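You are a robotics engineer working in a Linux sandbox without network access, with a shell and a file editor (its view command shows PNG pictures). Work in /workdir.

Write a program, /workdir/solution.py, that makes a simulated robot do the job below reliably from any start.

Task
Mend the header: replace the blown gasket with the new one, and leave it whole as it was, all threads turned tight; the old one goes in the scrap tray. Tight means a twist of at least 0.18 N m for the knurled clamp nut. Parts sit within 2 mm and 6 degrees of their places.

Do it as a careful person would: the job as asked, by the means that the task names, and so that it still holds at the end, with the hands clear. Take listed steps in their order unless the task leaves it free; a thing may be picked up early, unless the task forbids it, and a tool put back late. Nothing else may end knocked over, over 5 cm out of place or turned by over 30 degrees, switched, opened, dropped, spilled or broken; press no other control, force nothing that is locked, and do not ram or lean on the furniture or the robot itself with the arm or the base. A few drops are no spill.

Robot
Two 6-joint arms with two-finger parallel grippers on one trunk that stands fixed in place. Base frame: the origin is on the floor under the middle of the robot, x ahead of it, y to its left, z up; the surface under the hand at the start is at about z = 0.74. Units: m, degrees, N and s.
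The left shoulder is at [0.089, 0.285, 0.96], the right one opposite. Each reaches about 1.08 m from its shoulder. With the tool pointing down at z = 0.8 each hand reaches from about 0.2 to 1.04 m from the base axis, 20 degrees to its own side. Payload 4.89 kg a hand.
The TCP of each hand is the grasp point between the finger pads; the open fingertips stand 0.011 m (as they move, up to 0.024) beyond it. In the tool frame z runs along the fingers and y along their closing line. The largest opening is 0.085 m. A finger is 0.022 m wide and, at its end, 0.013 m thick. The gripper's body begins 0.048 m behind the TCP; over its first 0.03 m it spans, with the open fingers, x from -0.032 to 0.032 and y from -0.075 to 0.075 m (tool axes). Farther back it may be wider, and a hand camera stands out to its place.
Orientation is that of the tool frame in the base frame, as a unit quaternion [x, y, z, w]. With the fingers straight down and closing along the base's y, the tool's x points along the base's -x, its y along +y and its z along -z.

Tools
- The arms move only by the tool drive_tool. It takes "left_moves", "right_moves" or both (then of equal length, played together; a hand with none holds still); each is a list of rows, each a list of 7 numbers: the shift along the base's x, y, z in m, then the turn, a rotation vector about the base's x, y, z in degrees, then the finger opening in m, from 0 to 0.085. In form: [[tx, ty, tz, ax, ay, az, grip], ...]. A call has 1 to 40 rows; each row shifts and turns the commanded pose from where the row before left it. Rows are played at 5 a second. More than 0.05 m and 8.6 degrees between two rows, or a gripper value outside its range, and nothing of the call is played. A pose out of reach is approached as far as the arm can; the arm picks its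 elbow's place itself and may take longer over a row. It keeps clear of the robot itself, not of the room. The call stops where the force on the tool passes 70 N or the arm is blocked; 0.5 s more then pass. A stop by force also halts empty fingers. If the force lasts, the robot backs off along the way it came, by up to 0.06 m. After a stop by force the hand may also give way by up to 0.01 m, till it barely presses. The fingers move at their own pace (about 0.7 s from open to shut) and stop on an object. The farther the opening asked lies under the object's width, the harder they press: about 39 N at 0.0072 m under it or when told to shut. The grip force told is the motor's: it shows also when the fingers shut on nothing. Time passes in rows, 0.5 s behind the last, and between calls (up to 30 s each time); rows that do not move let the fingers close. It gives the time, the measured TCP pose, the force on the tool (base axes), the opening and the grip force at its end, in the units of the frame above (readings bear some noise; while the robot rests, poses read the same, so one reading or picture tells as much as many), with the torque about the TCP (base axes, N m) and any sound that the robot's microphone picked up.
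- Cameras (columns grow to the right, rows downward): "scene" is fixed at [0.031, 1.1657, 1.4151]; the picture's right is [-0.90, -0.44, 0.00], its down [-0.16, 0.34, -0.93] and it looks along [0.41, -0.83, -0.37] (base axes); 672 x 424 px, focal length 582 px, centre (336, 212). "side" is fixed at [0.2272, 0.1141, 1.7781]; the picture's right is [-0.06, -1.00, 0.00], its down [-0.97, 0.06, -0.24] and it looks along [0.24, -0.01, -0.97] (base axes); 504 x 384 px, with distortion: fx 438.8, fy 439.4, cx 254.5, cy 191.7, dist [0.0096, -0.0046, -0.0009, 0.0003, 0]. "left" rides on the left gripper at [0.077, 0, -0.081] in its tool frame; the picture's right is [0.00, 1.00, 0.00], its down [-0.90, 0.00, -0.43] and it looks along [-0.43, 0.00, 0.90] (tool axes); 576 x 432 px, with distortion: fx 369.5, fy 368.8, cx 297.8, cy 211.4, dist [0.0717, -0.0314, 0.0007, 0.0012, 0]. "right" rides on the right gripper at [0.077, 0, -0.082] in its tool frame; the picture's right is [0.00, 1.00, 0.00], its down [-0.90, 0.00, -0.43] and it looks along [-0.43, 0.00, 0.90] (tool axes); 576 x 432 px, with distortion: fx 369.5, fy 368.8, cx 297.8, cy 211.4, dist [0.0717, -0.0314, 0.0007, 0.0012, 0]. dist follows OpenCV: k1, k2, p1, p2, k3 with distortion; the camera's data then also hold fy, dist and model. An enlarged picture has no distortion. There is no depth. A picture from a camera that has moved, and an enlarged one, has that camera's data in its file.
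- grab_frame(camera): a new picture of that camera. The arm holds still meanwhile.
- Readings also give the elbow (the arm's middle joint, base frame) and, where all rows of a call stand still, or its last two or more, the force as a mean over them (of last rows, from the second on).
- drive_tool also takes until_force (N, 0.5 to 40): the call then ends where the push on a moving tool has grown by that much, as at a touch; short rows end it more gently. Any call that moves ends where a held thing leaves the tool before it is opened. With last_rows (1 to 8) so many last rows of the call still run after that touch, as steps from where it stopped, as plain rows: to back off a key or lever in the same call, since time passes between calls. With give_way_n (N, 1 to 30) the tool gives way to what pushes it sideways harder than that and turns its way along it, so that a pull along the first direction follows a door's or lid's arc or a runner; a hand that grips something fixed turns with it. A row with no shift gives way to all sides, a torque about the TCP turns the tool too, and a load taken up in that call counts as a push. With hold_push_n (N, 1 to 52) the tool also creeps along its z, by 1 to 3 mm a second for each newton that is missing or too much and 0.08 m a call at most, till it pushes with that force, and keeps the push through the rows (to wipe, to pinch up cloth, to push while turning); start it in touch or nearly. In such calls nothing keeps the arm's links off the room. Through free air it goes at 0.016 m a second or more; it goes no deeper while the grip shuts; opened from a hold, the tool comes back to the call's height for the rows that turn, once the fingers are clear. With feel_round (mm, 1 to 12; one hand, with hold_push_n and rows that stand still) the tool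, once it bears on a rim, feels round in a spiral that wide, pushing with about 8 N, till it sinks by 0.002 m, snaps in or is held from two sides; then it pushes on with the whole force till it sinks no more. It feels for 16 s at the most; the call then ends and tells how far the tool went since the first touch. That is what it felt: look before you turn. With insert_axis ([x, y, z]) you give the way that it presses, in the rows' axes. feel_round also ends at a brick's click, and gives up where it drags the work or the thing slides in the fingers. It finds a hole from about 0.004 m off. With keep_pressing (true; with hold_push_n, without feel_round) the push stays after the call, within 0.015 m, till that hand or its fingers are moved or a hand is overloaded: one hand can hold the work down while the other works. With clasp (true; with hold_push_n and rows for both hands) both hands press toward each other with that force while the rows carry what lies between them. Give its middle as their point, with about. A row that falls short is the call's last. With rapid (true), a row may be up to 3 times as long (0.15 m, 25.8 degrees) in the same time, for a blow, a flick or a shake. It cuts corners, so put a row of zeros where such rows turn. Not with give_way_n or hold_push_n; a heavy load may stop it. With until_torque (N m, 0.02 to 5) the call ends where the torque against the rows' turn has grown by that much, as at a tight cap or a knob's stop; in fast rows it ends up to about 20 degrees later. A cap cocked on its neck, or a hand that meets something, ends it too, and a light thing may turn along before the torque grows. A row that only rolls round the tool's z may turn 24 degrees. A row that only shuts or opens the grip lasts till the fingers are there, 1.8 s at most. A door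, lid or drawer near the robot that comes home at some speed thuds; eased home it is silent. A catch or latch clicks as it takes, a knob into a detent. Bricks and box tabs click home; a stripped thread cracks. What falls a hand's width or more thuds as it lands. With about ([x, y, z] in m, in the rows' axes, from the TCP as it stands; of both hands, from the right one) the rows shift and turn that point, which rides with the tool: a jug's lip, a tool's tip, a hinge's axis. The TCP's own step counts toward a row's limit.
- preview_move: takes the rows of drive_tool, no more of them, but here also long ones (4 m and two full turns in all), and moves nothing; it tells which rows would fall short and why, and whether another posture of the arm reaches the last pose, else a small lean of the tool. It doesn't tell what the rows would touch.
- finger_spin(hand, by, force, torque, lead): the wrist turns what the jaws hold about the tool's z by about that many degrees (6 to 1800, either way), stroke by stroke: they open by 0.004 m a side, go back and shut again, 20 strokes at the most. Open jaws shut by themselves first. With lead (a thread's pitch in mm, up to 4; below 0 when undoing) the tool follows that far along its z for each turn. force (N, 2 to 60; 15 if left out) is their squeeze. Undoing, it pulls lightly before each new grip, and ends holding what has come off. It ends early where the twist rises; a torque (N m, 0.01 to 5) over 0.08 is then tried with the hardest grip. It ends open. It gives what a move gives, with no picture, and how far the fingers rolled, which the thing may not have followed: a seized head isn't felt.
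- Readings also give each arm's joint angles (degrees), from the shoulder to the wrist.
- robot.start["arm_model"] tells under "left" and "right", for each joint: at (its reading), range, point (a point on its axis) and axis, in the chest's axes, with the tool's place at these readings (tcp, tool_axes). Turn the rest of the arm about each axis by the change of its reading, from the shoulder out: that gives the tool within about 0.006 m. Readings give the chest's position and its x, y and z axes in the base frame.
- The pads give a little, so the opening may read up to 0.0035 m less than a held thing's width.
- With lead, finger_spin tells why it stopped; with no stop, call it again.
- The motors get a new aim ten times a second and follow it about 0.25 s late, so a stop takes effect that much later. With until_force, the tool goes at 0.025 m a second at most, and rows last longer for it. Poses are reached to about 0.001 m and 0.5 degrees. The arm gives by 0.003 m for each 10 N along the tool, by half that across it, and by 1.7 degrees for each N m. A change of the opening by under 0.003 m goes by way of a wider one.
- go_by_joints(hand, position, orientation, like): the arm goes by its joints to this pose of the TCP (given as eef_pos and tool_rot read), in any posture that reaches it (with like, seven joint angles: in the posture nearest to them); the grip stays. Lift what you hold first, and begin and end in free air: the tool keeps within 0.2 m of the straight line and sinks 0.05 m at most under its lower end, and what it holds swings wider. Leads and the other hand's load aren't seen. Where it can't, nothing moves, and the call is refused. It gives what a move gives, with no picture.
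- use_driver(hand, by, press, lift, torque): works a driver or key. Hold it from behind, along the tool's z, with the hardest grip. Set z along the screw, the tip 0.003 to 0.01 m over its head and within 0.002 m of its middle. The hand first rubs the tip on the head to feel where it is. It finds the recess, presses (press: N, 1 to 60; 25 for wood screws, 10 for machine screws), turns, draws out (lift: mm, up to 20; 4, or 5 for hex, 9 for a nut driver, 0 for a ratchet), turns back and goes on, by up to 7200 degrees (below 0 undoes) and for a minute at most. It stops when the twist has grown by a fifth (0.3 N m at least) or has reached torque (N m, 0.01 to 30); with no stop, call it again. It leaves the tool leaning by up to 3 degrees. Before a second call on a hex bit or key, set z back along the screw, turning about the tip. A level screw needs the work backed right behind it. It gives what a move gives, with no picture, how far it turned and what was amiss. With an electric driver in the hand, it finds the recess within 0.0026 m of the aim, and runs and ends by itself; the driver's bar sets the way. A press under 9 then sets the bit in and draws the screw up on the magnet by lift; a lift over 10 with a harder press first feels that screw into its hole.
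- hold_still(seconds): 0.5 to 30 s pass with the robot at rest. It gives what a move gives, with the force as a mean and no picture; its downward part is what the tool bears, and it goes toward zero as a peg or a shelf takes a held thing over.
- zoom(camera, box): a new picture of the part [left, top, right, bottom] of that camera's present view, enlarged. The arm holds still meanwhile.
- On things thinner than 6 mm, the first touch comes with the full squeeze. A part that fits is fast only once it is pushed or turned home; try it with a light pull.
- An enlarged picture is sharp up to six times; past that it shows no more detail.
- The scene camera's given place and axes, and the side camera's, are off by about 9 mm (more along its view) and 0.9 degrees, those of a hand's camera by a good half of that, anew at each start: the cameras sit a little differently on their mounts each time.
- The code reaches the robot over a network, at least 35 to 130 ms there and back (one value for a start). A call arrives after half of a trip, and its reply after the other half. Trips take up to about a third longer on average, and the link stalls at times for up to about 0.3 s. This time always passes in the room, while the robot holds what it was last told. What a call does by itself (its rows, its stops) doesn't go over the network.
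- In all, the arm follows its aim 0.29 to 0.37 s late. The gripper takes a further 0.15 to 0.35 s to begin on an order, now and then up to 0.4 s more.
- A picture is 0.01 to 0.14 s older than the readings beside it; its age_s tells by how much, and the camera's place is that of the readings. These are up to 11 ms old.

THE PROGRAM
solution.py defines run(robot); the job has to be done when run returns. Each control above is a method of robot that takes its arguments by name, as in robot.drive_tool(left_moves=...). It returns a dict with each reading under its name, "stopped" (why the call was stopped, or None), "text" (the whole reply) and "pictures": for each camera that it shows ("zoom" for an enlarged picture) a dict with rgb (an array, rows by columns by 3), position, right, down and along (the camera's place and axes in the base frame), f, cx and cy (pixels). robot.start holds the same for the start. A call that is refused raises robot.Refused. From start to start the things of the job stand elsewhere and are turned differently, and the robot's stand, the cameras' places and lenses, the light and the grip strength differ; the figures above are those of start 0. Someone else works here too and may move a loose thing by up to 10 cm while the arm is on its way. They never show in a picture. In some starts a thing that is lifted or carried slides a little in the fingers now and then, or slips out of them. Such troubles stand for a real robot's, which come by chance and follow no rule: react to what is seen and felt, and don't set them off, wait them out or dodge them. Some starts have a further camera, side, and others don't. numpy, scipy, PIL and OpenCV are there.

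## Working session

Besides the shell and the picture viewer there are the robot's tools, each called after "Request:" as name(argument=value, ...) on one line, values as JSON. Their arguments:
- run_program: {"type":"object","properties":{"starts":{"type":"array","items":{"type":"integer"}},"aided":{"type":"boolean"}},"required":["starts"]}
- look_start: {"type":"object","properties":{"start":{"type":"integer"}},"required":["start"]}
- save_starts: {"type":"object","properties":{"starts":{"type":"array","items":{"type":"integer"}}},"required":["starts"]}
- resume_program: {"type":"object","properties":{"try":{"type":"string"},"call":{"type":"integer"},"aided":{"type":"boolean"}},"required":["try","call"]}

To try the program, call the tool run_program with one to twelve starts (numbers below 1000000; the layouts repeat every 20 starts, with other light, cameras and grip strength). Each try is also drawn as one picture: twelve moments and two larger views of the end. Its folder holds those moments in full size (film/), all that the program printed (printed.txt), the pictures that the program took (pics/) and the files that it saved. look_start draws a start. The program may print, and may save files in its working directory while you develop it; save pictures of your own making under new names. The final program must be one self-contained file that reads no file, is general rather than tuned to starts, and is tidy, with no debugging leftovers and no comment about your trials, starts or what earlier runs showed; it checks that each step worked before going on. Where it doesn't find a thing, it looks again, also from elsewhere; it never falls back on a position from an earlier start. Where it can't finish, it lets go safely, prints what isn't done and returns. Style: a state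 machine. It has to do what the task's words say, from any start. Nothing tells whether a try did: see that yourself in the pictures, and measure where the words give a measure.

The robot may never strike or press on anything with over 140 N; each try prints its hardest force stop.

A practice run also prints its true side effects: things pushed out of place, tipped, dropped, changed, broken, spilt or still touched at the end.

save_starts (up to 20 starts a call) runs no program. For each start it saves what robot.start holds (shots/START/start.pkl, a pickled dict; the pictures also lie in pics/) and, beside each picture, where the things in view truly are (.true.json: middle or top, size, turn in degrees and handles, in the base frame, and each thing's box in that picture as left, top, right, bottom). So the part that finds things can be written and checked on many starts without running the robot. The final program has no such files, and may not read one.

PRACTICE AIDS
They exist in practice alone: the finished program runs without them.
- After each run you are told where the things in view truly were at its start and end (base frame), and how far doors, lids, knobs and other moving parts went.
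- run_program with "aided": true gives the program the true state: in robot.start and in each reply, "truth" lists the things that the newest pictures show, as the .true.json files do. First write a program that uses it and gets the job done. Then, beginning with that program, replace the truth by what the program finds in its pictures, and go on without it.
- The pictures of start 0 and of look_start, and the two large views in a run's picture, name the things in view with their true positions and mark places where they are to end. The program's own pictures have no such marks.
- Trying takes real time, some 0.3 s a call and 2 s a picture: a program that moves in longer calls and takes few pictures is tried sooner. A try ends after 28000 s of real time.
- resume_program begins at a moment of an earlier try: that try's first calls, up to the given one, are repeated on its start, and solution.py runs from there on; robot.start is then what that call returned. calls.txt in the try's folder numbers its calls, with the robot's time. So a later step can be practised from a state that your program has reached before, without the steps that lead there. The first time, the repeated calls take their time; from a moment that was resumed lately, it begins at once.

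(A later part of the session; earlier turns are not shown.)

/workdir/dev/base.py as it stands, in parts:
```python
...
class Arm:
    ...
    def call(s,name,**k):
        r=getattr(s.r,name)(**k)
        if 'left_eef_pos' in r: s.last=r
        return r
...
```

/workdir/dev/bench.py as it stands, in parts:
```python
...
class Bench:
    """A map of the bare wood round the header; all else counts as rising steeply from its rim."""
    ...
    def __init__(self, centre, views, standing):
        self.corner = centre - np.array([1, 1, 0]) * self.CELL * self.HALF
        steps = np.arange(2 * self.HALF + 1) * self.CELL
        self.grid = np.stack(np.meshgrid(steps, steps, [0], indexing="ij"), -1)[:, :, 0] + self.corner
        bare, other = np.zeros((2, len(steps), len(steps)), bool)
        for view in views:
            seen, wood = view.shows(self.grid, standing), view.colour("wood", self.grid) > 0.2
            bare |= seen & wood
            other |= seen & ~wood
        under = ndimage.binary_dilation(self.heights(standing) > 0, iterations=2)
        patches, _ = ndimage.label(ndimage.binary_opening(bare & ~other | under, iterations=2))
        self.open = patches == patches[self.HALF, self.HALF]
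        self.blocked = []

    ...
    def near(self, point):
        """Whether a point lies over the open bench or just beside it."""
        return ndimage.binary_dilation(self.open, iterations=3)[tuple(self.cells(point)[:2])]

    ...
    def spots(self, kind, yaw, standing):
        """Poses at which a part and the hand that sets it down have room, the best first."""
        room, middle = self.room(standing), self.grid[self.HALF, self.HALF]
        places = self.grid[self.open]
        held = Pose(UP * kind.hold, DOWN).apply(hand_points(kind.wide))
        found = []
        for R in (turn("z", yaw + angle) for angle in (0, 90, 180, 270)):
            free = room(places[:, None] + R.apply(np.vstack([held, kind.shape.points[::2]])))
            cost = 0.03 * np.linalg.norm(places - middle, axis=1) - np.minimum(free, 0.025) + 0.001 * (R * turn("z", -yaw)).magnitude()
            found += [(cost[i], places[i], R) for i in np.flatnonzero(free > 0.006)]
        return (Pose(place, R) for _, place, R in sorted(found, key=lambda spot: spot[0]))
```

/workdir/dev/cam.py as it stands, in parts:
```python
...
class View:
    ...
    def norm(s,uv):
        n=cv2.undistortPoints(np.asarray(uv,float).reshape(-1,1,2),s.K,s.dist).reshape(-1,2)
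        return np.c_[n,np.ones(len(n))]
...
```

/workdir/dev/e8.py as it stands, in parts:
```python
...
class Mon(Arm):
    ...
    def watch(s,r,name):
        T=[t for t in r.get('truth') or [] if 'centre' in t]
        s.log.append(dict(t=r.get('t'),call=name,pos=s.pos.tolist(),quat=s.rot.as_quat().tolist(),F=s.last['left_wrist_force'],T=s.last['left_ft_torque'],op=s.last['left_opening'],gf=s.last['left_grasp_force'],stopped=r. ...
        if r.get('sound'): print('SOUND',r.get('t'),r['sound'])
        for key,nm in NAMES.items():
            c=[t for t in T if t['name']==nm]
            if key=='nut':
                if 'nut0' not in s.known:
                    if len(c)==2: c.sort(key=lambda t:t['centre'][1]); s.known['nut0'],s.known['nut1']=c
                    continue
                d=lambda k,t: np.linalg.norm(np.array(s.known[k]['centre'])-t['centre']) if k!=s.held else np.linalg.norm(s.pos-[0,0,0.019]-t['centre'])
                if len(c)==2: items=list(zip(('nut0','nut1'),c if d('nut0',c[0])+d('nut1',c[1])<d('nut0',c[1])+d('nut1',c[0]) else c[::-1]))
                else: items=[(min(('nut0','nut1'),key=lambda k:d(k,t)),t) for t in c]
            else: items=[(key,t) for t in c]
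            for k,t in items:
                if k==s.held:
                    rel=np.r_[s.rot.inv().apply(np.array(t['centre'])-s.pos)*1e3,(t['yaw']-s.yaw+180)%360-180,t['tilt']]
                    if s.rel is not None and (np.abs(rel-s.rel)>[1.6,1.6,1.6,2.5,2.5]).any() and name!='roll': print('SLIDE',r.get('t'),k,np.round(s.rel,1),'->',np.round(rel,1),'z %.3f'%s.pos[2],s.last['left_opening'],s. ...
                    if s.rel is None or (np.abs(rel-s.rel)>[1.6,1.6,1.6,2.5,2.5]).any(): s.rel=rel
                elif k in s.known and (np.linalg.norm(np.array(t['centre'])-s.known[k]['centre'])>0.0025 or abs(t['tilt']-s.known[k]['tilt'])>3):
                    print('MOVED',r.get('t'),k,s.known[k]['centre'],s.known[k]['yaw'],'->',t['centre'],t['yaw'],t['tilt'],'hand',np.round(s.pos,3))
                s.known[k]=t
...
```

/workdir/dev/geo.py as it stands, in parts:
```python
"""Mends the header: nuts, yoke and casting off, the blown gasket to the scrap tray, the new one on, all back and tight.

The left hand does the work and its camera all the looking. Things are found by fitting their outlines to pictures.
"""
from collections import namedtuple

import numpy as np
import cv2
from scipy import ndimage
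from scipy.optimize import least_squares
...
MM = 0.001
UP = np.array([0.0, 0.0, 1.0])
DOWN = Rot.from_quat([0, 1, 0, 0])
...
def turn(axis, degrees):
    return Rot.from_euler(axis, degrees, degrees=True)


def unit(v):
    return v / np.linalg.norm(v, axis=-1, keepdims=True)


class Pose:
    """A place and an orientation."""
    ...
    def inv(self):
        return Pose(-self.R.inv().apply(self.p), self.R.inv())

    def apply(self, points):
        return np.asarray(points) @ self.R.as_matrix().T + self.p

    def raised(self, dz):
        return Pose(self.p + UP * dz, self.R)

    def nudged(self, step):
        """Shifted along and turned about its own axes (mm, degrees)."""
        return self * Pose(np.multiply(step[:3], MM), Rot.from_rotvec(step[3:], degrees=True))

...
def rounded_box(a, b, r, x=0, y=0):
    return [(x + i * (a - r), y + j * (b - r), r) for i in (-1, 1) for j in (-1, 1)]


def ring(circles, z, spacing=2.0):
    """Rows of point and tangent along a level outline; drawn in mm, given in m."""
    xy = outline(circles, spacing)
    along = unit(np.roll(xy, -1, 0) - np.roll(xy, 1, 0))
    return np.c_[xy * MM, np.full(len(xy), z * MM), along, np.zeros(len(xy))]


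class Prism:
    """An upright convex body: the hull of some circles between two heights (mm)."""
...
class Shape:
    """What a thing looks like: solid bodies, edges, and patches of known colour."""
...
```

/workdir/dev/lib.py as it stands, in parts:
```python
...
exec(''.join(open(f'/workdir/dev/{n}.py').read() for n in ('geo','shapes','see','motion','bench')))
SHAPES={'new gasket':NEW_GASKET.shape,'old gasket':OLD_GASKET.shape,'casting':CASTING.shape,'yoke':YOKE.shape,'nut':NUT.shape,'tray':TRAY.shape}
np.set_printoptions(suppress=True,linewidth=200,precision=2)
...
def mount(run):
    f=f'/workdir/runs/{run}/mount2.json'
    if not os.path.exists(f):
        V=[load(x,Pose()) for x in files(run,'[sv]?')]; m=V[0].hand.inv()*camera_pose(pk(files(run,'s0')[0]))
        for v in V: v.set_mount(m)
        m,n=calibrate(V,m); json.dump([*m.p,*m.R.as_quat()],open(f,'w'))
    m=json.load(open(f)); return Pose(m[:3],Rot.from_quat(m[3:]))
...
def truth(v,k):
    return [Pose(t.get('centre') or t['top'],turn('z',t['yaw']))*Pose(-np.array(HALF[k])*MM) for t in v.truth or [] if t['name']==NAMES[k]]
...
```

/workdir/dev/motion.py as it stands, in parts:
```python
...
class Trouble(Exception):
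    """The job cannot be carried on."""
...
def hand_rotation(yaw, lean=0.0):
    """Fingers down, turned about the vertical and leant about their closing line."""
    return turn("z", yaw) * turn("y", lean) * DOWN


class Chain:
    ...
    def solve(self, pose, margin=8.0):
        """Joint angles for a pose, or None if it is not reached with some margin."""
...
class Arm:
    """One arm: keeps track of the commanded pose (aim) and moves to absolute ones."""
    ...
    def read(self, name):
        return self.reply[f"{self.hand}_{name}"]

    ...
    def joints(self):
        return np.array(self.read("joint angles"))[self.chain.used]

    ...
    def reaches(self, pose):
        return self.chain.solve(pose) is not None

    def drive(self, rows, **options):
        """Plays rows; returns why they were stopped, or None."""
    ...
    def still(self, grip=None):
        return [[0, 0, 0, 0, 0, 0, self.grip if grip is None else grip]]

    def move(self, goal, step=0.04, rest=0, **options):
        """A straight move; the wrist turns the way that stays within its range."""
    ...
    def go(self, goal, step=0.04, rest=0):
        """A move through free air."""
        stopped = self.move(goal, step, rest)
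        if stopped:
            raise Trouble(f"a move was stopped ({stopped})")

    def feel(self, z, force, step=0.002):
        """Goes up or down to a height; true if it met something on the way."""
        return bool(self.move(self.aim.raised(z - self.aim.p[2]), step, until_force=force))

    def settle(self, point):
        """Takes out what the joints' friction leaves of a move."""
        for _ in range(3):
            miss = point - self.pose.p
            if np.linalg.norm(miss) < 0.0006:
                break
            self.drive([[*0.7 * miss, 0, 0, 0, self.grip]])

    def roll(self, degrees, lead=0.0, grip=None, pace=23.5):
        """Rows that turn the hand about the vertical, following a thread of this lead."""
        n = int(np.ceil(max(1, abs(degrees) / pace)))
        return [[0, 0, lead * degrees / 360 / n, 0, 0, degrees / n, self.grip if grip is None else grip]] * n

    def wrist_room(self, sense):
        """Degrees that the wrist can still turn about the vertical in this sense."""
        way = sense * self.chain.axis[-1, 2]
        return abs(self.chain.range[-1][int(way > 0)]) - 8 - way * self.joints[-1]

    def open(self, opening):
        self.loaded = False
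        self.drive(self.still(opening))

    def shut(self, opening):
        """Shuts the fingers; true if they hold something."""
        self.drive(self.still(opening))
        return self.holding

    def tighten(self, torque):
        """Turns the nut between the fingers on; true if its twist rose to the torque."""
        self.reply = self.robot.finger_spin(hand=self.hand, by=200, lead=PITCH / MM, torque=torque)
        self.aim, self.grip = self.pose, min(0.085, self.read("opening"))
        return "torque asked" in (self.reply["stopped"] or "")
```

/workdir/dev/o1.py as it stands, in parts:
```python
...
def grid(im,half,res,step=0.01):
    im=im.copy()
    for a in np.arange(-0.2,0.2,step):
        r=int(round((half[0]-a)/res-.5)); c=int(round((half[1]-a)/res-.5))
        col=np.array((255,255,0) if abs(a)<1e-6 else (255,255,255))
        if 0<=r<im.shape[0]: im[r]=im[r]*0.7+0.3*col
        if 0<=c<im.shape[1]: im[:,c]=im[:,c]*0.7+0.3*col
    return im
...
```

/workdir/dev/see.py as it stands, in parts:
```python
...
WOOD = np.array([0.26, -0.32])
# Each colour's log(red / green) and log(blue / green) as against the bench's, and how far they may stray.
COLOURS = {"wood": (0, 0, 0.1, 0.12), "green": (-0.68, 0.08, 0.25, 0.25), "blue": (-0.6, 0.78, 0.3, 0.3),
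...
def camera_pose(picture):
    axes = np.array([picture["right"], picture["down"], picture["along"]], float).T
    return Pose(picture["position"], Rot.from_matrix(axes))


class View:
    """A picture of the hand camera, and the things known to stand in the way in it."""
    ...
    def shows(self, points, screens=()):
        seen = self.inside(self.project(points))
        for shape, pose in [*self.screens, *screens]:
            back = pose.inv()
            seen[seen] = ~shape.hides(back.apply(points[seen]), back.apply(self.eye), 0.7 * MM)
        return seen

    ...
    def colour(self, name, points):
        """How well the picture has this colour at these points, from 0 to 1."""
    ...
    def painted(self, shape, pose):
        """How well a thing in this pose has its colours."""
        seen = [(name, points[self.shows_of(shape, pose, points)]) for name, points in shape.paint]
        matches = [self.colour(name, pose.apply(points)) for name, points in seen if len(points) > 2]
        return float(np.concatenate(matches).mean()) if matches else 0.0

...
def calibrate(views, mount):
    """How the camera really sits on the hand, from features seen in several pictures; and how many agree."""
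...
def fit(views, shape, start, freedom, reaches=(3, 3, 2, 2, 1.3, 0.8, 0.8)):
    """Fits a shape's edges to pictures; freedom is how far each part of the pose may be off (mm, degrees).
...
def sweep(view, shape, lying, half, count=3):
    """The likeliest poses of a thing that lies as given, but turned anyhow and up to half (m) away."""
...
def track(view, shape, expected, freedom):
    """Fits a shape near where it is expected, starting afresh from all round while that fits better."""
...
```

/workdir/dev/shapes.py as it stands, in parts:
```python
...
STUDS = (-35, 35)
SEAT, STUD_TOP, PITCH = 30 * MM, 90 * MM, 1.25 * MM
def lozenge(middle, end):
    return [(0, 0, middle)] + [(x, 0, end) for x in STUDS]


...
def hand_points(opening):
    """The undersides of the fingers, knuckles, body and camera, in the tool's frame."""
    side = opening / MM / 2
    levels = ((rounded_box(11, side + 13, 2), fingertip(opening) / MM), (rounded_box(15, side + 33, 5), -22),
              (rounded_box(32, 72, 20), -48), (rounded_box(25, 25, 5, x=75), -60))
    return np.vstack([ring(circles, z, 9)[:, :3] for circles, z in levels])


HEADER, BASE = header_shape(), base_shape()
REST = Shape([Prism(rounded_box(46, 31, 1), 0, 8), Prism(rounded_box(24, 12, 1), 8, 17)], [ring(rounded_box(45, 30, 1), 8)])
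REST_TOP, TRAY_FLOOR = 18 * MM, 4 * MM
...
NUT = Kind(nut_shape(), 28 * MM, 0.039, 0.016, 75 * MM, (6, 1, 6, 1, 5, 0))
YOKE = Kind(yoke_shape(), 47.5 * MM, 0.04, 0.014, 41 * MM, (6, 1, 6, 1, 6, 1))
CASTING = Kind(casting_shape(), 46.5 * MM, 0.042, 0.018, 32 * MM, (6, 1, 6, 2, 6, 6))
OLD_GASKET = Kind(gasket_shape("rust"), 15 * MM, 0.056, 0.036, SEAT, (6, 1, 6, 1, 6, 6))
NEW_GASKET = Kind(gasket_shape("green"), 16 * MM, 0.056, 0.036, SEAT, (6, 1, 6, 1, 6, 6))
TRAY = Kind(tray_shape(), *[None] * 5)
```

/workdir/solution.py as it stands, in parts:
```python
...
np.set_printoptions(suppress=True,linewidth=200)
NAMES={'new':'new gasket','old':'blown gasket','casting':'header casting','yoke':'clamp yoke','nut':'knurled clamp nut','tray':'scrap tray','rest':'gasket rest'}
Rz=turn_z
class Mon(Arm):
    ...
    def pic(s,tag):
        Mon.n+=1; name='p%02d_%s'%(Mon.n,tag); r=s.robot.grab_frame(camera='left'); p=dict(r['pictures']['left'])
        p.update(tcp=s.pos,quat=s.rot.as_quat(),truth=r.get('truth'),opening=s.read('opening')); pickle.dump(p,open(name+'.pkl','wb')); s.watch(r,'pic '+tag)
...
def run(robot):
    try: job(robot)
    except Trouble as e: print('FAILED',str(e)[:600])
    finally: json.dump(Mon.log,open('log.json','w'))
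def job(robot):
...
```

View /workdir/pics/m.png

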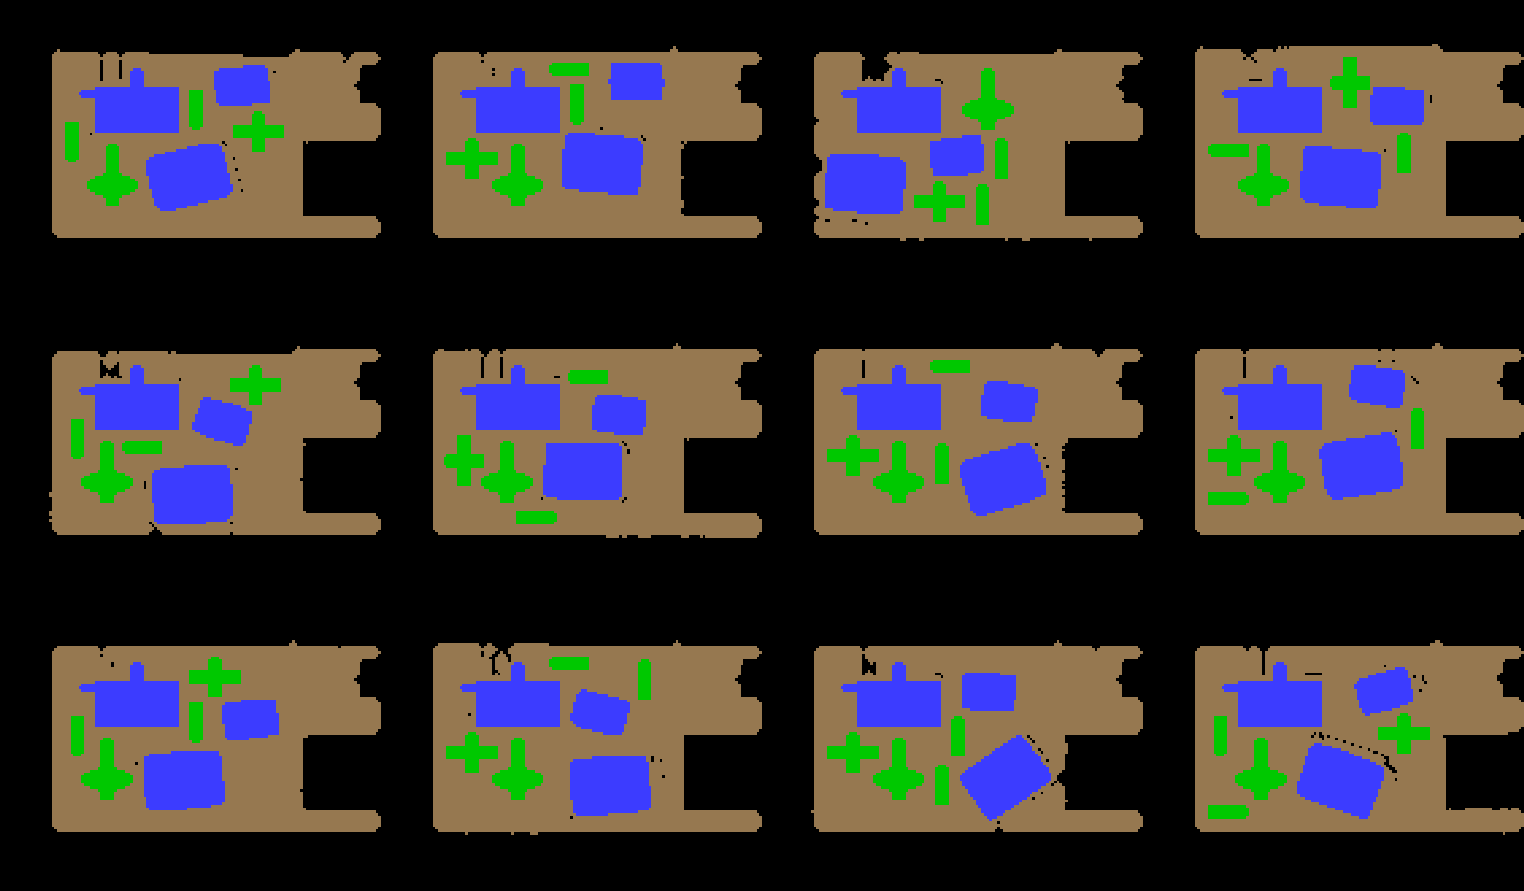

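```bash
cd /workdir/dev; python3 - <<'E'
s=open('bench.py').read()
s=s.replace('''        patches, _ = ndimage.label(ndimage.binary_opening(bare & ~other | under, iterations=2))
''','''        patches, _ = ndimage.label(ndimage.binary_opening(ndimage.binary_closing(bare & ~other | under), iterations=2))
''')
s=s.replace('''        places = self.grid[self.open]
''','''        places = self.grid[self.open]
        inland = ndimage.distance_transform_edt(ndimage.binary_fill_holes(self.open))[self.open] * self.CELL
        remote = 0.03 * np.linalg.norm(places - middle, axis=1) - 0.1 * np.minimum(inland, 0.08)
''')
s=s.replace("cost = 0.03 * np.linalg.norm(places - middle, axis=1) - np.minimum(free, 0.025) + 0.001 *","cost = remote - np.minimum(free, 0.02) + 0.001 *")
open('bench.py','w').write(s)
E
cat > job.py <<'E'


# ---------------------------------------------------------------- the job

BENCH_Z = 0.74
TRAVEL = 0.15
TIGHT = 0.3
LEANS = (0, 10, -10, 15, -15, 20, -20, 25, -25)
FINGER_ROOM = Shape([Prism(rounded_box(11, 34, 2), 0, 20)], [ring(rounded_box(11, 34, 2), 20)])


class Part:
    """A loose thing: where it was last seen, where it is to wait, and its place on the header."""

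    def __init__(self, name, kind, place=None, pose=None):
        self.name, self.kind, self.shape = name, kind, kind.shape
        self.place, self.pose, self.spot = place, pose, None

    def alike(self, pose):
        """The poses that look the same as this one."""
        return [pose.nudged([0, 0, 0, 0, 0, angle]) for angle in range(0, 360, max(30, self.shape.period))]

    def on_studs(self):
        if self.place is None:
            return False
        off = self.place.inv() * self.pose
        half = self.shape.period / 2
        return (np.hypot(*off.p[:2]) < 0.003 and abs((off.yaw + half) % (2 * half) - half) < 5
                and -0.003 < off.p[2] < STUD_TOP - self.kind.seat)

    def gap(self):
        """How high over its place on the header it is."""
        return self.pose.p[2] - self.place.p[2]


class Job:
    """A state machine: each state is a method that returns the next one."""

    def __init__(self, robot):
        self.robot, self.arm = robot, Arm(robot, "left")
        self.mount = self.arm.pose.inv() * camera_pose(robot.start["pictures"]["left"])
        self.wood, self.header, self.bench = WOOD, None, None
        self.parts, self.views, self.steps = [], [], []
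        self.part = self.goal = self.held = self.rest = None
        self.tries = 0

    def run(self):
        state = self.find_header
        try:
            while state:
                try:
                    state = state()
                except Slipped:
                    state = self.recover
        except (Trouble, self.robot.Refused) as trouble:
            self.give_up(trouble)

    # ---- looking

    def look(self):
        """A picture, with the hand and what it holds known to be in the way."""
        picture = self.robot.grab_frame(camera=self.arm.hand)["pictures"][self.arm.hand]
        view = View(picture, self.arm.pose, self.arm.read("opening"), self.mount, self.wood)
        if self.bench:
            view.screens.append((BASE, self.header))
        return view

    def look_at(self, point, distance, yaw=0, lean=0):
        """A picture with the fingers pointing at a place; leant outward if the arm needs that."""
        axis = unit(np.cross(point - self.arm.chain.point[0], UP))
        for outward in range(0, 50, 5):
            R = Rot.from_rotvec(axis * outward, degrees=True) * hand_rotation(yaw, lean)
            pose = Pose(point - R.apply([0, 0, distance]), R)
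            if self.arm.reaches(pose):
                self.arm.go(pose, rest=2)
                break
        return self.look()

    def overviews(self):
        """Pictures from high up of the bench round the header, one after the other."""
        for dx, dy in ((-0.17, -0.02), (-0.17, -0.22), (-0.13, -0.12), (-0.17, 0.15), (-0.02, -0.1), (-0.3, -0.1)):
            yield self.look_at(self.header.p + [dx, dy, 0], 0.33, lean=5 if dx == -0.13 else 20)

    def screened(self, view, part):
        """The picture, with the other parts known to be in the way."""
        view = copy(view)
        view.screens = view.screens + [(other.shape, self.arm.pose * self.held if self.held and other is self.part else other.pose)
                                       for other in self.parts if other is not part and other.pose and other.kind is not TRAY]
        return view

    def confirm(self, view, part, pose, freedom=(4, 4, 3, 2, 2, 4)):
        """The part's pose, if the picture shows it near this one."""
        view = self.screened(view, part)
        pose, support = fit([view], part.shape, pose, np.multiply(freedom, [1, 1, 1, 1, 1, part.kind is not NUT]))
        return pose if support > 0.5 and view.painted(part.shape, pose) > 0.4 else None

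    def spot(self, view, part):
        """The part's pose, if the picture shows it anywhere on the studs or the bench."""
        if self.bench and part.place:
            for height in np.arange(0, STUD_TOP - part.kind.seat, 0.006):
                pose = self.confirm(view, part, part.place.raised(height), (1, 1, 5, 4, 4, 1))
                if pose and not self.taken(part, pose):
                    return pose
        axis, height = view.axes[:, 2], view.eye[2] - self.header.p[2]
        middle = view.eye - axis * height / axis[2]
        for z in (REST_TOP, 0) if part.kind is NEW_GASKET else (0.002,):
            for guess in sweep(view, part.shape, Pose(middle + UP * z), 0.9 * height):
                pose = self.confirm(view, part, guess, (5, 5, 4, 1, 1, 5))
                if pose and not self.taken(part, pose) and (not self.bench or self.bench.near(pose.p)):
                    return pose
        return None

    def taken(self, part, pose):
        """Whether that is the other nut."""
        return any(other is not part and other.kind is part.kind and np.linalg.norm(other.pose.p - pose.p) < 0.02
                   for other in self.parts)

    def search(self, part, view):
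        """Finds a part that is not where it was: in this picture, or from higher up."""
        for view in chain([view], self.overviews()):
            pose = self.spot(view, part)
            if pose:
                part.pose = pose
                return
        raise Trouble(f"the {part.name} is nowhere to be seen")

    def see_hold(self):
        """Measures how the part lies in the fingers now."""
        hand = self.arm.pose
        view = self.look()
        view.screens = view.screens[:1]
        pose, support = track(view, self.part.shape, hand * self.held, self.part.kind.play)
        if support < 0.5:
            return False
        self.held, self.part.pose = hand.inv() * pose, pose
        return True

    # ---- moving

    def standing(self, without=None):
        things = [(BASE, self.header)] + [(REST, self.rest)] * bool(self.rest)
        return things + [(part.shape, part.pose) for part in self.parts if part is not without]

    def aloft(self, hand):
        """This pose of the hand at a height at which it and its load clear the studs."""
        below = -(Pose(R=hand.R) * self.held).apply(self.part.shape.points)[:, 2].min() if self.held else 0
        return hand.raised(self.header.p[2] + max(TRAVEL, STUD_TOP + 0.012 + below) - hand.p[2])

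    def travel(self, hand):
        """Goes, high enough, to straight above a pose of the hand."""
        if self.arm.aim.p[2] < self.aloft(self.arm.aim).p[2] - 0.003:
            self.arm.go(self.aloft(self.arm.aim), 0.02)
        self.arm.go(self.aloft(hand), 0.03, rest=2)

    def best_hand(self, hands, opening):
        """Of some poses of the hand, the one in reach with room round it, upright, and the least way to turn."""
        room, points, rated = self.bench.room(self.standing(self.part)), hand_points(opening), []
        for hand in hands:
            q = self.arm.chain.solve(self.aloft(hand))
            if q is not None and self.arm.reaches(hand):
                cost = 0.5 * (180 - hand.tilt) + 0.01 * abs(q[-1] - self.arm.joints[-1]) - min(room(hand.apply(points)), 0.01) / MM
                rated.append((cost, len(rated), hand))
        if not rated:
            raise Trouble(f"the hand cannot reach where it must with the {self.part.name}")
        return min(rated)[2]

    def grip_pose(self, pose, lean):
        """The hand's pose for gripping the part when it lies so."""
        R = hand_rotation(pose.yaw, lean)
        pads = pose.apply(UP * (self.part.kind.hold - 0.016))
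        return Pose(pads - R.apply([0, 0, 0.016]) + UP * 0.008 * abs(np.sin(np.radians(lean))), R)

    def grip_poses(self):
        turns = [0, 180] if self.part.kind is not NUT else range(0, 360, 30)
        return [self.grip_pose(self.part.pose.nudged([0, 0, 0, 0, 0, angle]), lean) for lean in LEANS for angle in turns]

    def come_down(self, hand, force, free=0.03):
        """Comes down to a pose from above, feeling its way for the last stretch; true if nothing was in the way."""
        if self.arm.aim.p[2] > hand.p[2] + free:
            self.arm.go(hand.raised(free), 0.02)
        self.arm.feel(hand.p[2], force, 0.004)
        return self.arm.pose.p[2] < hand.p[2] + 0.003

    def let_go(self):
        self.part.pose, self.held = self.arm.pose * self.held, None
        self.arm.open(self.part.kind.wide)
        self.arm.go(self.aloft(self.arm.aim), 0.02, rest=2)

    def choose_spot(self, part):
        """Keeps a place on the bench for a part, clear of the places kept for the others."""
        kept = [(shape, other.spot) for other in self.parts if other.spot and other is not part for shape in (other.shape, FINGER_ROOM)]
        for spot in self.bench.spots(part.kind, self.header.yaw, self.standing() + kept):
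            hand = spot * Pose(UP * part.kind.hold, DOWN)
            if np.hypot(*spot.p[:2]) > 0.27 and self.arm.reaches(hand) and self.arm.reaches(hand.raised(TRAVEL)):
                part.spot = spot
                return
        raise Trouble(f"there is no room on the bench for the {part.name}")

    # ---- states: getting to know the bench

    def find_header(self):
        other = Arm(self.robot, "right")
        other.move(Pose([0.45, -0.5, 1.1], other.aim.R))
        self.arm.reply = other.reply
        for x, y in ((0.45, 0.1), (0.65, 0.1), (0.3, 0.1), (0.5, 0.4), (0.5, -0.15)):
            view = self.look_at(np.array([x, y, BENCH_Z]), 0.41)
            for guess in sweep(view, HEADER, Pose([x + 0.12, y, BENCH_Z]), 0.45):
                pose, support = fit([view], HEADER, guess, (10, 10, 8, 0, 0, 8), (5, 4, 3, 2, 1.5))
                if support > 0.5 and view.painted(HEADER, pose) > 0.5:
                    self.header = Pose([*pose.p[:2], BENCH_Z], pose.R)
                    return self.measure_header
        raise Trouble("the header is nowhere to be seen")

    def measure_header(self):
        """Looks at the header from all round: that tells how the camera sits, and then where the studs are."""
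        self.views = list(islice(self.overviews(), 3))
        stands = ((0.17, 0, 0), (0.11, 0, -25), (0.12, 0, 18), (0.11, -60, 0), (0.1, 45, 0), (0.12, 90, -25), (0.1, 90, 0))
        close = [self.look_at(self.header.p + UP * 0.06, *stand) for stand in stands]
        self.views += close
        self.mount, agreeing = calibrate(self.views, self.mount)
        tints = close[0].tint.reshape(-1, 2)
        self.wood = np.median(tints[np.linalg.norm(tints - WOOD, axis=1) < 0.15], axis=0)
        for view in self.views:
            view.wood = self.wood
        guess = max((fit(close, HEADER, pose, (6, 6, 6, 0, 0, 5), (5, 4, 3))
                     for pose in sweep(close[0], HEADER, self.header, 0.04, 1) + [self.header]), key=lambda found: found[1])[0]
        self.header, support = fit(close, HEADER, guess, (5, 5, 5, 0, 0, 5))
        if agreeing > 300 and support > 0.5:
            return self.survey_bench
        self.count_try("the header cannot be measured", 3)
        return self.find_header

    def survey_bench(self):
        """Finds the new gasket and the tray, and room for the parts that come off."""
        def seated(name, kind, x=0):
            place = self.header * Pose([x * MM, 0, kind.seat])
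            return Part(name, kind, place, place)

        nuts = [seated(name, NUT, x) for name, x in zip(("first nut", "second nut"), STUDS[::-1])]
        yoke, casting = seated("yoke", YOKE), seated("casting", CASTING)
        self.old, new = seated("old gasket", OLD_GASKET), seated("new gasket", NEW_GASKET)
        self.tray, new.pose = Part("scrap tray", TRAY), None
        self.parts = [*nuts, yoke, casting, self.old, new, self.tray]
        for part in (new, self.tray):
            part.pose = next(filter(None, (self.spot(view, part) for view in self.views[:3])), None)
            if not part.pose:
                self.search(part, self.views[3])
        self.rest = new.pose.raised(self.header.p[2] - new.pose.p[2])
        self.bench = Bench(self.header.p, self.views, self.standing())
        for part in (casting, yoke, *nuts):
            self.choose_spot(part)
        self.steps = ([(part, "the bench") for part in (*nuts, yoke, casting)] + [(self.old, "the tray")]
                      + [(part, "the header") for part in (new, casting, yoke, *nuts, nuts[0])])
        self.part, self.goal = self.steps[0]
        self.tries = 0
        return self.find

    # ---- states: taking one part to its goal

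    def count_try(self, failure, limit=10):
        self.tries += 1
        if self.tries > limit:
            raise Trouble(failure)

    def next_step(self):
        self.steps.pop(0)
        if not self.steps:
            return self.finish
        self.part, self.goal = self.steps[0]
        self.tries = 0
        return self.find

    def find(self):
        """Looks at the part from right above it, and decides what it needs."""
        part = self.part
        self.count_try(f"the {part.name} does not get to {self.goal}")
        hand = self.best_hand(self.grip_poses(), part.kind.wide)
        self.arm.grip = part.kind.wide
        self.travel(hand)
        view = self.look()
        pose = self.confirm(view, part, part.pose)
        if not pose:
            self.search(part, view)
            return self.find
        part.pose = pose
        if part.kind is NUT and part.on_studs():
            return self.unscrew if self.goal == "the bench" else self.screw_down
        return self.next_step if self.arrived() else self.grasp

    def arrived(self):
        part = self.part
        if self.goal == "the header":
            return part.on_studs() and part.gap() < 0.002 and part.pose.tilt < 4
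        if self.goal == "the tray":
            rim = (self.tray.pose.inv() * part.pose).apply(part.shape.points)
            return (np.abs(rim) < [0.07, 0.05, 0.022]).all()
        return np.linalg.norm(part.pose.p - part.spot.p) < 0.02

    def grasp(self):
        part = self.part
        hand = self.best_hand(self.grip_poses(), part.kind.wide)
        if np.linalg.norm((hand.p - self.arm.aim.p)[:2]) > 0.01 or (hand.R * self.arm.aim.R.inv()).magnitude() > 0.15:
            self.travel(hand)
        if not self.come_down(hand, 6):
            return self.find
        self.arm.settle(hand.p)
        pose = self.confirm(self.look(), part, part.pose, (3, 3, 1, 1, 1, 3))
        if not pose or np.linalg.norm(pose.p - part.pose.p) > 0.004:
            return self.find
        if not part.on_studs():
            self.arm.settle(hand.p + (pose.p - part.pose.p) * [1, 1, 0])
        part.pose = pose
        return self.lift if self.take_hold() else self.find

    def take_hold(self):
        if not self.arm.shut(self.part.kind.tight):
            self.arm.open(self.part.kind.wide)
            return False
        self.arm.loaded = True
        self.held = self.arm.pose.inv() * self.part.pose
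        self.held.p[1] = 0
        return True

    def slide_to(self, z):
        """Slides the held part along the studs, easing it where it binds; true if it got there."""
        for _ in range(4):
            if not self.arm.feel(z, 12, 0.005):
                return True
            back = np.sign(self.arm.aim.p[2] - z) * 0.002
            self.arm.drive([[*way, self.arm.grip] for way in ([0, 0, back, 0, 0, 0], [0, 0, 0, 0.7, 0.7, 0],
                                                             [0, 0, 0, -1.4, -1.4, 0], [0, 0, 0, 0.7, 0.7, 0])])
        return False

    def lift(self):
        part, start = self.part, self.arm.aim
        if part.on_studs():
            if part.kind is CASTING and self.old.on_studs():
                self.shed_gasket()
            if not self.slide_to(self.aloft(start).p[2]):
                self.arm.feel(start.p[2], 8)
                self.let_go()
                return self.find
            self.arm.drive(self.arm.still())
        else:
            self.arm.go(start.raised(0.01), 0.005)
            self.arm.go(self.aloft(start), 0.02, rest=1)
        self.see_hold()
        return self.put_on if self.goal == "the header" else self.lay_down

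    def shed_gasket(self):
        """The old gasket may cling to the casting; rubbing its holes along the studs strips it off."""
        start, across = self.arm.aim, self.header.R.apply([0, 0.004, 0])
        seat = self.header.apply(ring(lozenge(17, 8), 31, 1)[:, :3])
        for rub in ([*across, 0, 0, 0], [*-across, 0, 0, 0], [0, 0, 0, 0, 0, 4], [0, 0, 0, 0, 0, -4]) * 4:
            self.slide_to(start.p[2] + 0.046)
            self.arm.drive(self.arm.still())
            view, casting = self.look(), self.arm.pose * self.held
            bare = seat[view.shows(seat, [(CASTING.shape, casting), (OLD_GASKET.shape, casting.raised(-0.003))])]
            if len(bare) < 3 or view.colour("rust", bare).mean() > view.colour("steel", bare).mean():
                return
            self.slide_to(start.p[2] + 0.008)
            grip = self.arm.grip
            self.arm.drive([[*rub, grip]] + [[0, 0, 0.004, 0, 0, 0, grip]] * 5 + [[*np.negative(rub), grip]])
        raise Trouble("the old gasket does not come off the casting")

    def hand_for(self, pose):
        """The best pose of the hand that puts the held part so."""
        return self.best_hand([same * self.held.inv() for same in self.part.alike(pose)], self.part.kind.wide)

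    def lay_down(self):
        part = self.part
        goal = part.spot if self.goal == "the bench" else self.tray.pose.raised(self.header.p[2] + TRAY_FLOOR - self.tray.pose.p[2])
        self.travel(self.hand_for(goal))
        self.count_try(f"the {part.name} cannot be laid down")
        if self.goal == "the tray":
            view = self.look()
            pose = self.confirm(view, self.tray, self.tray.pose)
            if not pose:
                self.search(self.tray, view)
                return self.lay_down
            self.tray.pose = pose
            goal = Pose([*pose.p[:2], goal.p[2]], turn("z", pose.yaw))
        self.see_hold()
        hand = self.hand_for(goal)
        hand = hand.raised(max(0, goal.p[2] - hand.apply(hand_points(self.arm.read("opening")))[:, 2].min()))
        self.arm.go(hand.raised(0.045), 0.02)
        self.arm.feel(hand.p[2] + 0.006, 5, 0.004) or self.arm.feel(hand.p[2] - 0.005, 4, 0.0015)
        if self.arm.pose.p[2] > hand.p[2] + 0.004 and not (self.see_hold() and part.pose.p[2] < goal.p[2] + 0.003):
            if self.goal == "the bench":
                self.bench.blocked.append((FINGER_ROOM, goal))
                self.choose_spot(part)
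            return self.lay_down
        self.let_go()
        part.pose = part.pose.raised(goal.p[2] - part.pose.p[2])
        return self.find

    def put_on(self):
        """Threads the held part over the studs and takes it down to its place."""
        part, tips = self.part, self.header.p[2] + STUD_TOP
        over = part.place.raised(tips + 0.005 - part.place.p[2])
        self.count_try(f"the {part.name} does not go over the studs")
        self.travel(self.hand_for(over))
        for _ in range(3):
            before = self.held
            self.see_hold()
            hand = self.hand_for(over)
            if np.linalg.norm(hand.p - self.arm.pose.p) < 0.001 and np.linalg.norm(before.p - self.held.p) < 0.001:
                break
            self.arm.go(hand, 0.01)
            self.arm.settle(hand.p)
        entered = hand.p[2] - 0.011
        for force in (6, 6, 8):
            if not self.arm.feel(entered, force):
                break
        if not self.see_hold() or part.pose.p[2] > tips - 0.0035 or part.pose.tilt > 8:
            self.arm.go(hand.raised(0.005), 0.005)
            return self.put_on
        seated = self.arm.aim.p[2] - part.gap()
        for _ in range(3 if part.kind is not NUT else 1):
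            self.arm.feel(seated - 0.002, 6 if part.kind is not NUT else 4, 0.003)
            if self.arm.pose.p[2] < seated + 0.002:
                break
        self.let_go()
        if part.kind is not NUT:
            part.pose = part.place
        return self.find

    def over_nut(self, sense):
        """Brings the open hand round a nut on its stud, the wrist wound back for a stroke in this sense."""
        part = self.part
        hand = Pose([*part.place.p[:2], part.pose.p[2] + NUT.hold + 0.001], hand_rotation(self.arm.aim.yaw + 180))
        self.travel(hand)
        self.arm.drive(self.arm.roll(-sense * self.arm.wrist_room(-sense)))
        if not self.come_down(Pose(hand.p, self.arm.aim.R), 6, 0.02):
            return False
        self.arm.settle(hand.p)
        return True

    def regrip(self, degrees):
        """Rows that let go of the nut, turn back and grip it again."""
        return self.arm.still(NUT.wide) + self.arm.roll(degrees, grip=NUT.wide) + self.arm.still(NUT.tight)

    def unscrew(self):
        part, arm = self.part, self.arm
        if not self.over_nut(1) or not arm.shut(NUT.tight):
            arm.open(NUT.wide)
            return self.find
        stroke, risen = arm.wrist_room(1), part.gap()
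        while risen < STUD_TOP - NUT.seat - 0.004:
            arm.drive(arm.roll(stroke, PITCH))
            risen += PITCH * stroke / 360
            z = arm.aim.p[2]
            if risen > 0.006 and arm.holding:
                if not arm.feel(z + 0.004, 5, 0.001):
                    part.pose = part.place.raised(risen + 0.004)
                    return self.lift if self.take_hold() else self.find
                arm.go(arm.aim.raised(z - arm.aim.p[2]))
            arm.drive(self.regrip(-stroke))
        arm.open(NUT.wide)
        return self.find

    def screw_down(self):
        part, arm = self.part, self.arm
        if not self.over_nut(-1):
            return self.find
        stroke, left = arm.wrist_room(-1), part.gap()
        if left > 0.0008 and arm.shut(NUT.tight):
            arm.go(arm.aim.raised(-0.001))
            while not arm.drive(arm.roll(-stroke, PITCH, pace=23.5 if left > 0.0015 else 14), until_torque=0.15):
                left -= PITCH * stroke / 360
                if left < -0.002:
                    break
                arm.drive(self.regrip(stroke))
            arm.open(NUT.wide)
            arm.drive(arm.roll(max(0, arm.wrist_room(1) - 150)) + arm.still())
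        pose = self.confirm(self.look(), part, part.place.raised(max(0, left)), (0.3, 0.3, 4, 0.3, 0.3, 0))
        part.pose = pose or part.pose
        if not pose or part.gap() > 0.0015:
            return self.find
        arm.settle(part.place.p + UP * (NUT.hold + 0.001))
        part.pose = part.place
        return self.next_step if arm.tighten(TIGHT) else self.find

    def recover(self):
        """The part has left the fingers: it is looked for where it fell."""
        self.part.pose, self.held = self.arm.pose * self.held, None
        self.arm.open(self.part.kind.wide)
        self.arm.go(self.aloft(self.arm.aim), 0.02, rest=2)
        self.search(self.part, self.look())
        return self.find

    def finish(self):
        """Takes the hand away and checks the whole."""
        self.arm.open(NUT.wide)
        self.arm.go(self.aloft(self.arm.aim), 0.02)
        view = self.look_at(self.header.p + UP * 0.06, 0.17, lean=-15)
        view.screens = view.screens[:1]
        pose, support = fit([view], HEADER, self.header, (2, 2, 2, 0, 0, 2))
        whole = support > 0.5 and np.linalg.norm(pose.p - self.header.p) < 0.002 and view.painted(HEADER, pose) > 0.5
        print("The header is mended." if whole else "All steps are done, but the header does not look as it did.")
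        return None

    def give_up(self, trouble):
        """Sets down what the hand holds, takes the hand away and tells what is left."""
        self.arm.loaded = False
        with suppress(Trouble, self.robot.Refused):
            if self.held:
                self.arm.feel(self.header.p[2] + 0.02, 5, 0.004)
                self.let_go()
            elif self.bench:
                self.arm.open(max(self.arm.grip, NUT.wide))
                self.arm.go(self.aloft(self.arm.aim), 0.02)
        left = ", ".join(f"{part.name} to {goal}" for part, goal in self.steps) or "the whole job"
        print(f"Stopped: {trouble}. Not done: {left}.")


def run(robot):
    Job(robot).run()
E
python3 - <<'E'
s=open('geo.py').read()
s=s.replace("from collections import namedtuple\n","from collections import namedtuple\nfrom contextlib import suppress\nfrom copy import copy\nfrom itertools import chain, islice\n")
open('geo.py','w').write(s)
E
cat > hook.py <<'E'


# ================= development hooks (not part of the final program)
import json as _json, pickle as _pickle, traceback as _tb
_NAMES={'new gasket':'new gasket','old gasket':'blown gasket','casting':'header casting','yoke':'clamp yoke','first nut':'knurled clamp nut','second nut':'knurled clamp nut','scrap tray':'scrap tray'}
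_HALF={'new gasket':(0,0,1),'old gasket':(0,0,1),'casting':(0,29,16.5),'yoke':(0,0,17),'first nut':(0,0,8),'second nut':(0,0,8),'scrap tray':(0,0,4)}
class _Proxy:
    def __init__(s,robot): s._r=robot; s.start=robot.start; s.Refused=robot.Refused; s.log=[]; s.n=0; s.t=0; s.job=None; s.truth={}; s.state=''; s.trace=open('trace.txt','w'); s.calls=0
    def say(s,*a): print('%.0f'%s.t,'#%d'%s.calls,*a,file=s.trace,flush=True)
    def __getattr__(s,name):
        f=getattr(s._r,name)
        def g(**k):
            r=f(**k); s.t=r.get('t',s.t); j=s.job; s.calls+=1
            for nm in set(_NAMES.values()):
                c=[t for t in r.get('truth') or [] if t['name']==nm]
                if c: s.truth[nm]=c
            if name=='grab_frame':
                s.n+=1; p=dict(r['pictures'][k['camera']]); h=j.arm.pose
                p.update(tcp=h.p,quat=h.R.as_quat(),truth=r.get('truth'),opening=j.arm.read('opening'),mount=[*j.mount.p,*j.mount.R.as_quat()],wood=j.wood)
                p['rgb']=cv2.imencode('.png',p['rgb'])[1]
                tag='p%03d_%s_%s'%(s.n,s.state.replace('_',''),j.part.name.replace(' ','') if j.part else ''); _pickle.dump(p,open(tag+'.pkl','wb')); s.say('  pic',tag)
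            elif 'left_eef_pos' in r:
                s.log.append(dict(t=s.t,n=s.calls,call=name,state=s.state,pos=r['left_eef_pos'],quat=r['left_tool_rot'],F=r['left_wrist_force'],T=r['left_ft_torque'],op=r['left_opening'],gf=r['left_grasp_force'],stopped=r['stopped'],sound=r.get('sound'),truth=[(t['name'],t.get('centre') or t.get('top'),t['yaw'],t.get('tilt')) for t in r.get('truth') or [] if t['name'] in _NAMES.values()]))
                if r['stopped']: s.say('  stop',r['left_eef_pos'],r['left_wrist_force'],r['left_ft_torque'],r['stopped'].split('): ')[-1][:60])
                if r.get('sound'): s.say('  SOUND',r['sound']); print('SOUND',s.t,r['sound'])
            return r
        return g
    def err(s,part):
        if not part or not part.pose: return ''
        out='at %s yaw %.1f tilt %.1f'%(np.round(part.pose.p*1e3,1),part.pose.yaw,part.pose.tilt)
        T=[(Pose(t.get('centre') or t['top'],turn('z',t['yaw']))*Pose(-np.array(_HALF[part.name])*MM),t) for t in s.truth.get(_NAMES[part.name],[])]
        if T:
            t,raw=min(T,key=lambda t:np.linalg.norm(t[0].p-part.pose.p)); per=part.shape.period
            out+=' err %s %.1f tilt %s'%(np.round((part.pose.p-t.p)*1e3,1),(part.pose.yaw-t.yaw+per/2)%per-per/2,raw.get('tilt'))
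        return out
def run(robot):
    np.set_printoptions(suppress=True)
    R=_Proxy(robot); job=R.job=Job(R); seq=[]
    def wrap(name):
        f=getattr(job,name)
        def g(*a,**k):
            R.state=name; R.say(name.upper(),job.part.name if job.part else '',job.goal,R.err(job.part)); seq.append(name); return f(*a,**k)
        setattr(job,name,g)
    for name in STATES: wrap(name)
    def note(name):
        f=getattr(job,name)
        def g(*a,**k):
            r=f(*a,**k)
            if name=='see_hold': R.say('  hold',r,np.round(job.held.p*1e3,1),R.err(job.part))
            else: R.say('  '+name,getattr(a[0] if a else None,'name',''),R.err(a[0]) if a else '')
            seq.append(name); return r
        setattr(job,name,g)
    for name in ('see_hold','search','shed_gasket'): note(name)
    _fit=fit
    def spy(views,shape,start,freedom,*a):
        r=_fit(views,shape,start,freedom,*a)
        if not a and r[1]>0.25: R.say('    fit %.2f paint %.2f'%(r[1],views[0].painted(shape,r[0])),np.round(r[0].p*1e3,1))
        return r
    globals()['fit']=spy
    try: job.run()
    except Exception: print(_tb.format_exc()[-900:])
    finally:
        _json.dump(R.log,open('log.json','w')); print('t %.0f'%R.t,{k:seq.count(k) for k in ('find','grasp','lay_down','put_on','unscrew','screw_down','search','recover')})
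STATES=('find_header','measure_header','survey_bench','find','grasp','lift','lay_down','put_on','unscrew','screw_down','recover','finish')
E
cat > mks.sh <<'E'
#!/bin/sh
# mks.sh [extra files]: builds solution.py
cd /workdir/dev; cat geo.py shapes.py see.py motion.py bench.py job.py "$@" > ../solution.py; python3 -m py_compile ../solution.py && wc -l ../solution.py
E
chmod +x mks.sh; ./mks.sh hook.py; python3 -m pyflakes ../solution.py 2>&1 | head; grep -n "robot.Refused\|Refused" ../runs/0*/solution.py | head -3
```

```text
1262 ../solution.py
python3.13: No module named pyflakes
```

Request:
run_program(starts=[13,14], aided=true)

```text
start 13: the program ran to its end; ended at 748 s after 361 calls; force stops 0; side effects: none; picture: runs/021_start13/film.png
truly, at the start (base frame, m): new gasket middle [0.465, -0.073, 0.759], turned -74.0 degrees; header casting middle [0.456, 0.075, 0.788], turned -90.0 degrees; clamp yoke middle [0.427, 0.075, 0.798], turned -90.0 degrees; knurled clamp nut middle [0.427, 0.11, 0.823], turned -90.0 degrees; knurled clamp nut middle [0.427, 0.04, 0.823], turned -90.0 degrees; blown gasket middle [0.427, 0.075, 0.771], turned -90.0 degrees; scrap tray top [0.326, -0.123, 0.744], turned -86.0 degrees; wet header leaflet middle [0.633, 0.005, 0.873], turned -89.0 degrees; whistle leaflet middle [0.631, -0.435, 0.873], turned -90.0 degrees; gasket rest middle [0.465, -0.073, 0.749], turned -74.0 degrees; scrap tray middle [0.326, -0.123, 0.751], turned -86.0 degrees; whistle lever middle [0.333, -0.309, 0.764], turned -90.0 degrees
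truly, at the end (base frame, m): new gasket middle [0.427, 0.076, 0.771], turned -90.0 degrees; header casting middle [0.456, 0.076, 0.788], turned -90.0 degrees; clamp yoke middle [0.427, 0.075, 0.798], turned -91.0 degrees; knurled clamp nut middle [0.427, 0.11, 0.823], turned 23.0 degrees; knurled clamp nut middle [0.427, 0.04, 0.823], turned 23.0 degrees; blown gasket middle [0.328, -0.122, 0.745], turned -87.0 degrees; scrap tray top [0.326, -0.123, 0.744], turned -86.0 degrees; gasket rest middle [0.465, -0.073, 0.749], turned -74.0 degrees; wet header leaflet middle [0.633, 0.005, 0.873], turned -89.0 degrees; scrap tray middle [0.326, -0.123, 0.751], turned -86.0 degrees; whistle leaflet middle [0.631, -0.435, 0.873], turned -90.0 degrees; whistle bell middle [0.333, -0.535, 0.773], turned -90.0 degrees; spacer sleeve middle [0.333, -0.47, 0.771], turned -90.0 degrees; acorn nut middle [0.339, -0.413, 0.763], turned -90.0 degrees; valve bonnet middle [0.263, -0.485, 0.768], turned -90.0 degrees; whistle parts board middle [0.299, -0.435, 0.753], turned -90.0 degrees
The header is mended.
t 748 {'find': 21, 'grasp': 8, 'lay_down': 5, 'put_on': 5, 'unscrew': 2, 'screw_down': 3, 'search': 0, 'recover': 0}

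start 14: the program ran to its end; ended at 730 s after 360 calls; force stops 0; side effects: none; picture: runs/021_start14/film.png
truly, at the start (base frame, m): new gasket middle [0.505, -0.076, 0.759], turned -86.0 degrees; header casting middle [0.506, 0.125, 0.788], turned -90.0 degrees; clamp yoke middle [0.477, 0.125, 0.798], turned -90.0 degrees; knurled clamp nut middle [0.477, 0.16, 0.823], turned -90.0 degrees; knurled clamp nut middle [0.477, 0.09, 0.823], turned -90.0 degrees; blown gasket middle [0.477, 0.125, 0.771], turned -90.0 degrees; scrap tray top [0.348, 0.022, 0.744], turned -91.0 degrees; whistle leaflet middle [0.681, -0.385, 0.873], turned -90.0 degrees; wet header leaflet middle [0.67, 0.054, 0.873], turned -91.0 degrees; gasket rest middle [0.505, -0.076, 0.749], turned -86.0 degrees; whistle lever middle [0.383, -0.259, 0.764], turned -90.0 degrees; acorn nut middle [0.389, -0.363, 0.763], turned -90.0 degrees; valve spring middle [0.313, -0.21, 0.759], turned -90.0 degrees; spacer sleeve middle [0.383, -0.42, 0.771], turned -90.0 degrees; valve plunger middle [0.313, -0.315, 0.763], turned -90.0 degrees; whistle parts board middle [0.349, -0.385, 0.753], turned -90.0 degrees
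truly, at the end (base frame, m): new gasket middle [0.477, 0.125, 0.771], turned -90.0 degrees; header casting middle [0.505, 0.125, 0.788], turned -90.0 degrees; clamp yoke middle [0.477, 0.125, 0.798], turned -90.0 degrees; knurled clamp nut middle [0.477, 0.16, 0.823], turned -12.0 degrees; knurled clamp nut middle [0.477, 0.09, 0.823], turned 0.0 degrees; blown gasket middle [0.35, 0.022, 0.745], turned -91.0 degrees; scrap tray top [0.348, 0.021, 0.744], turned -91.0 degrees; scrap tray middle [0.348, 0.021, 0.751], turned -91.0 degrees; wet header leaflet middle [0.67, 0.054, 0.873], turned -91.0 degrees; gasket rest middle [0.505, -0.076, 0.749], turned -86.0 degrees; whistle bell middle [0.383, -0.485, 0.773], turned -90.0 degrees; spacer sleeve middle [0.383, -0.42, 0.771], turned -90.0 degrees; acorn nut middle [0.389, -0.363, 0.763], turned -90.0 degrees; whistle leaflet middle [0.681, -0.385, 0.873], turned -90.0 degrees; whistle parts board middle [0.349, -0.385, 0.753], turned -90.0 degrees; pivot pin middle [0.31, -0.37, 0.761], turned -90.0 degrees
The header is mended.
t 730 {'find': 21, 'grasp': 8, 'lay_down': 5, 'put_on': 5, 'unscrew': 2, 'screw_down': 3, 'search': 0, 'recover': 0}
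```

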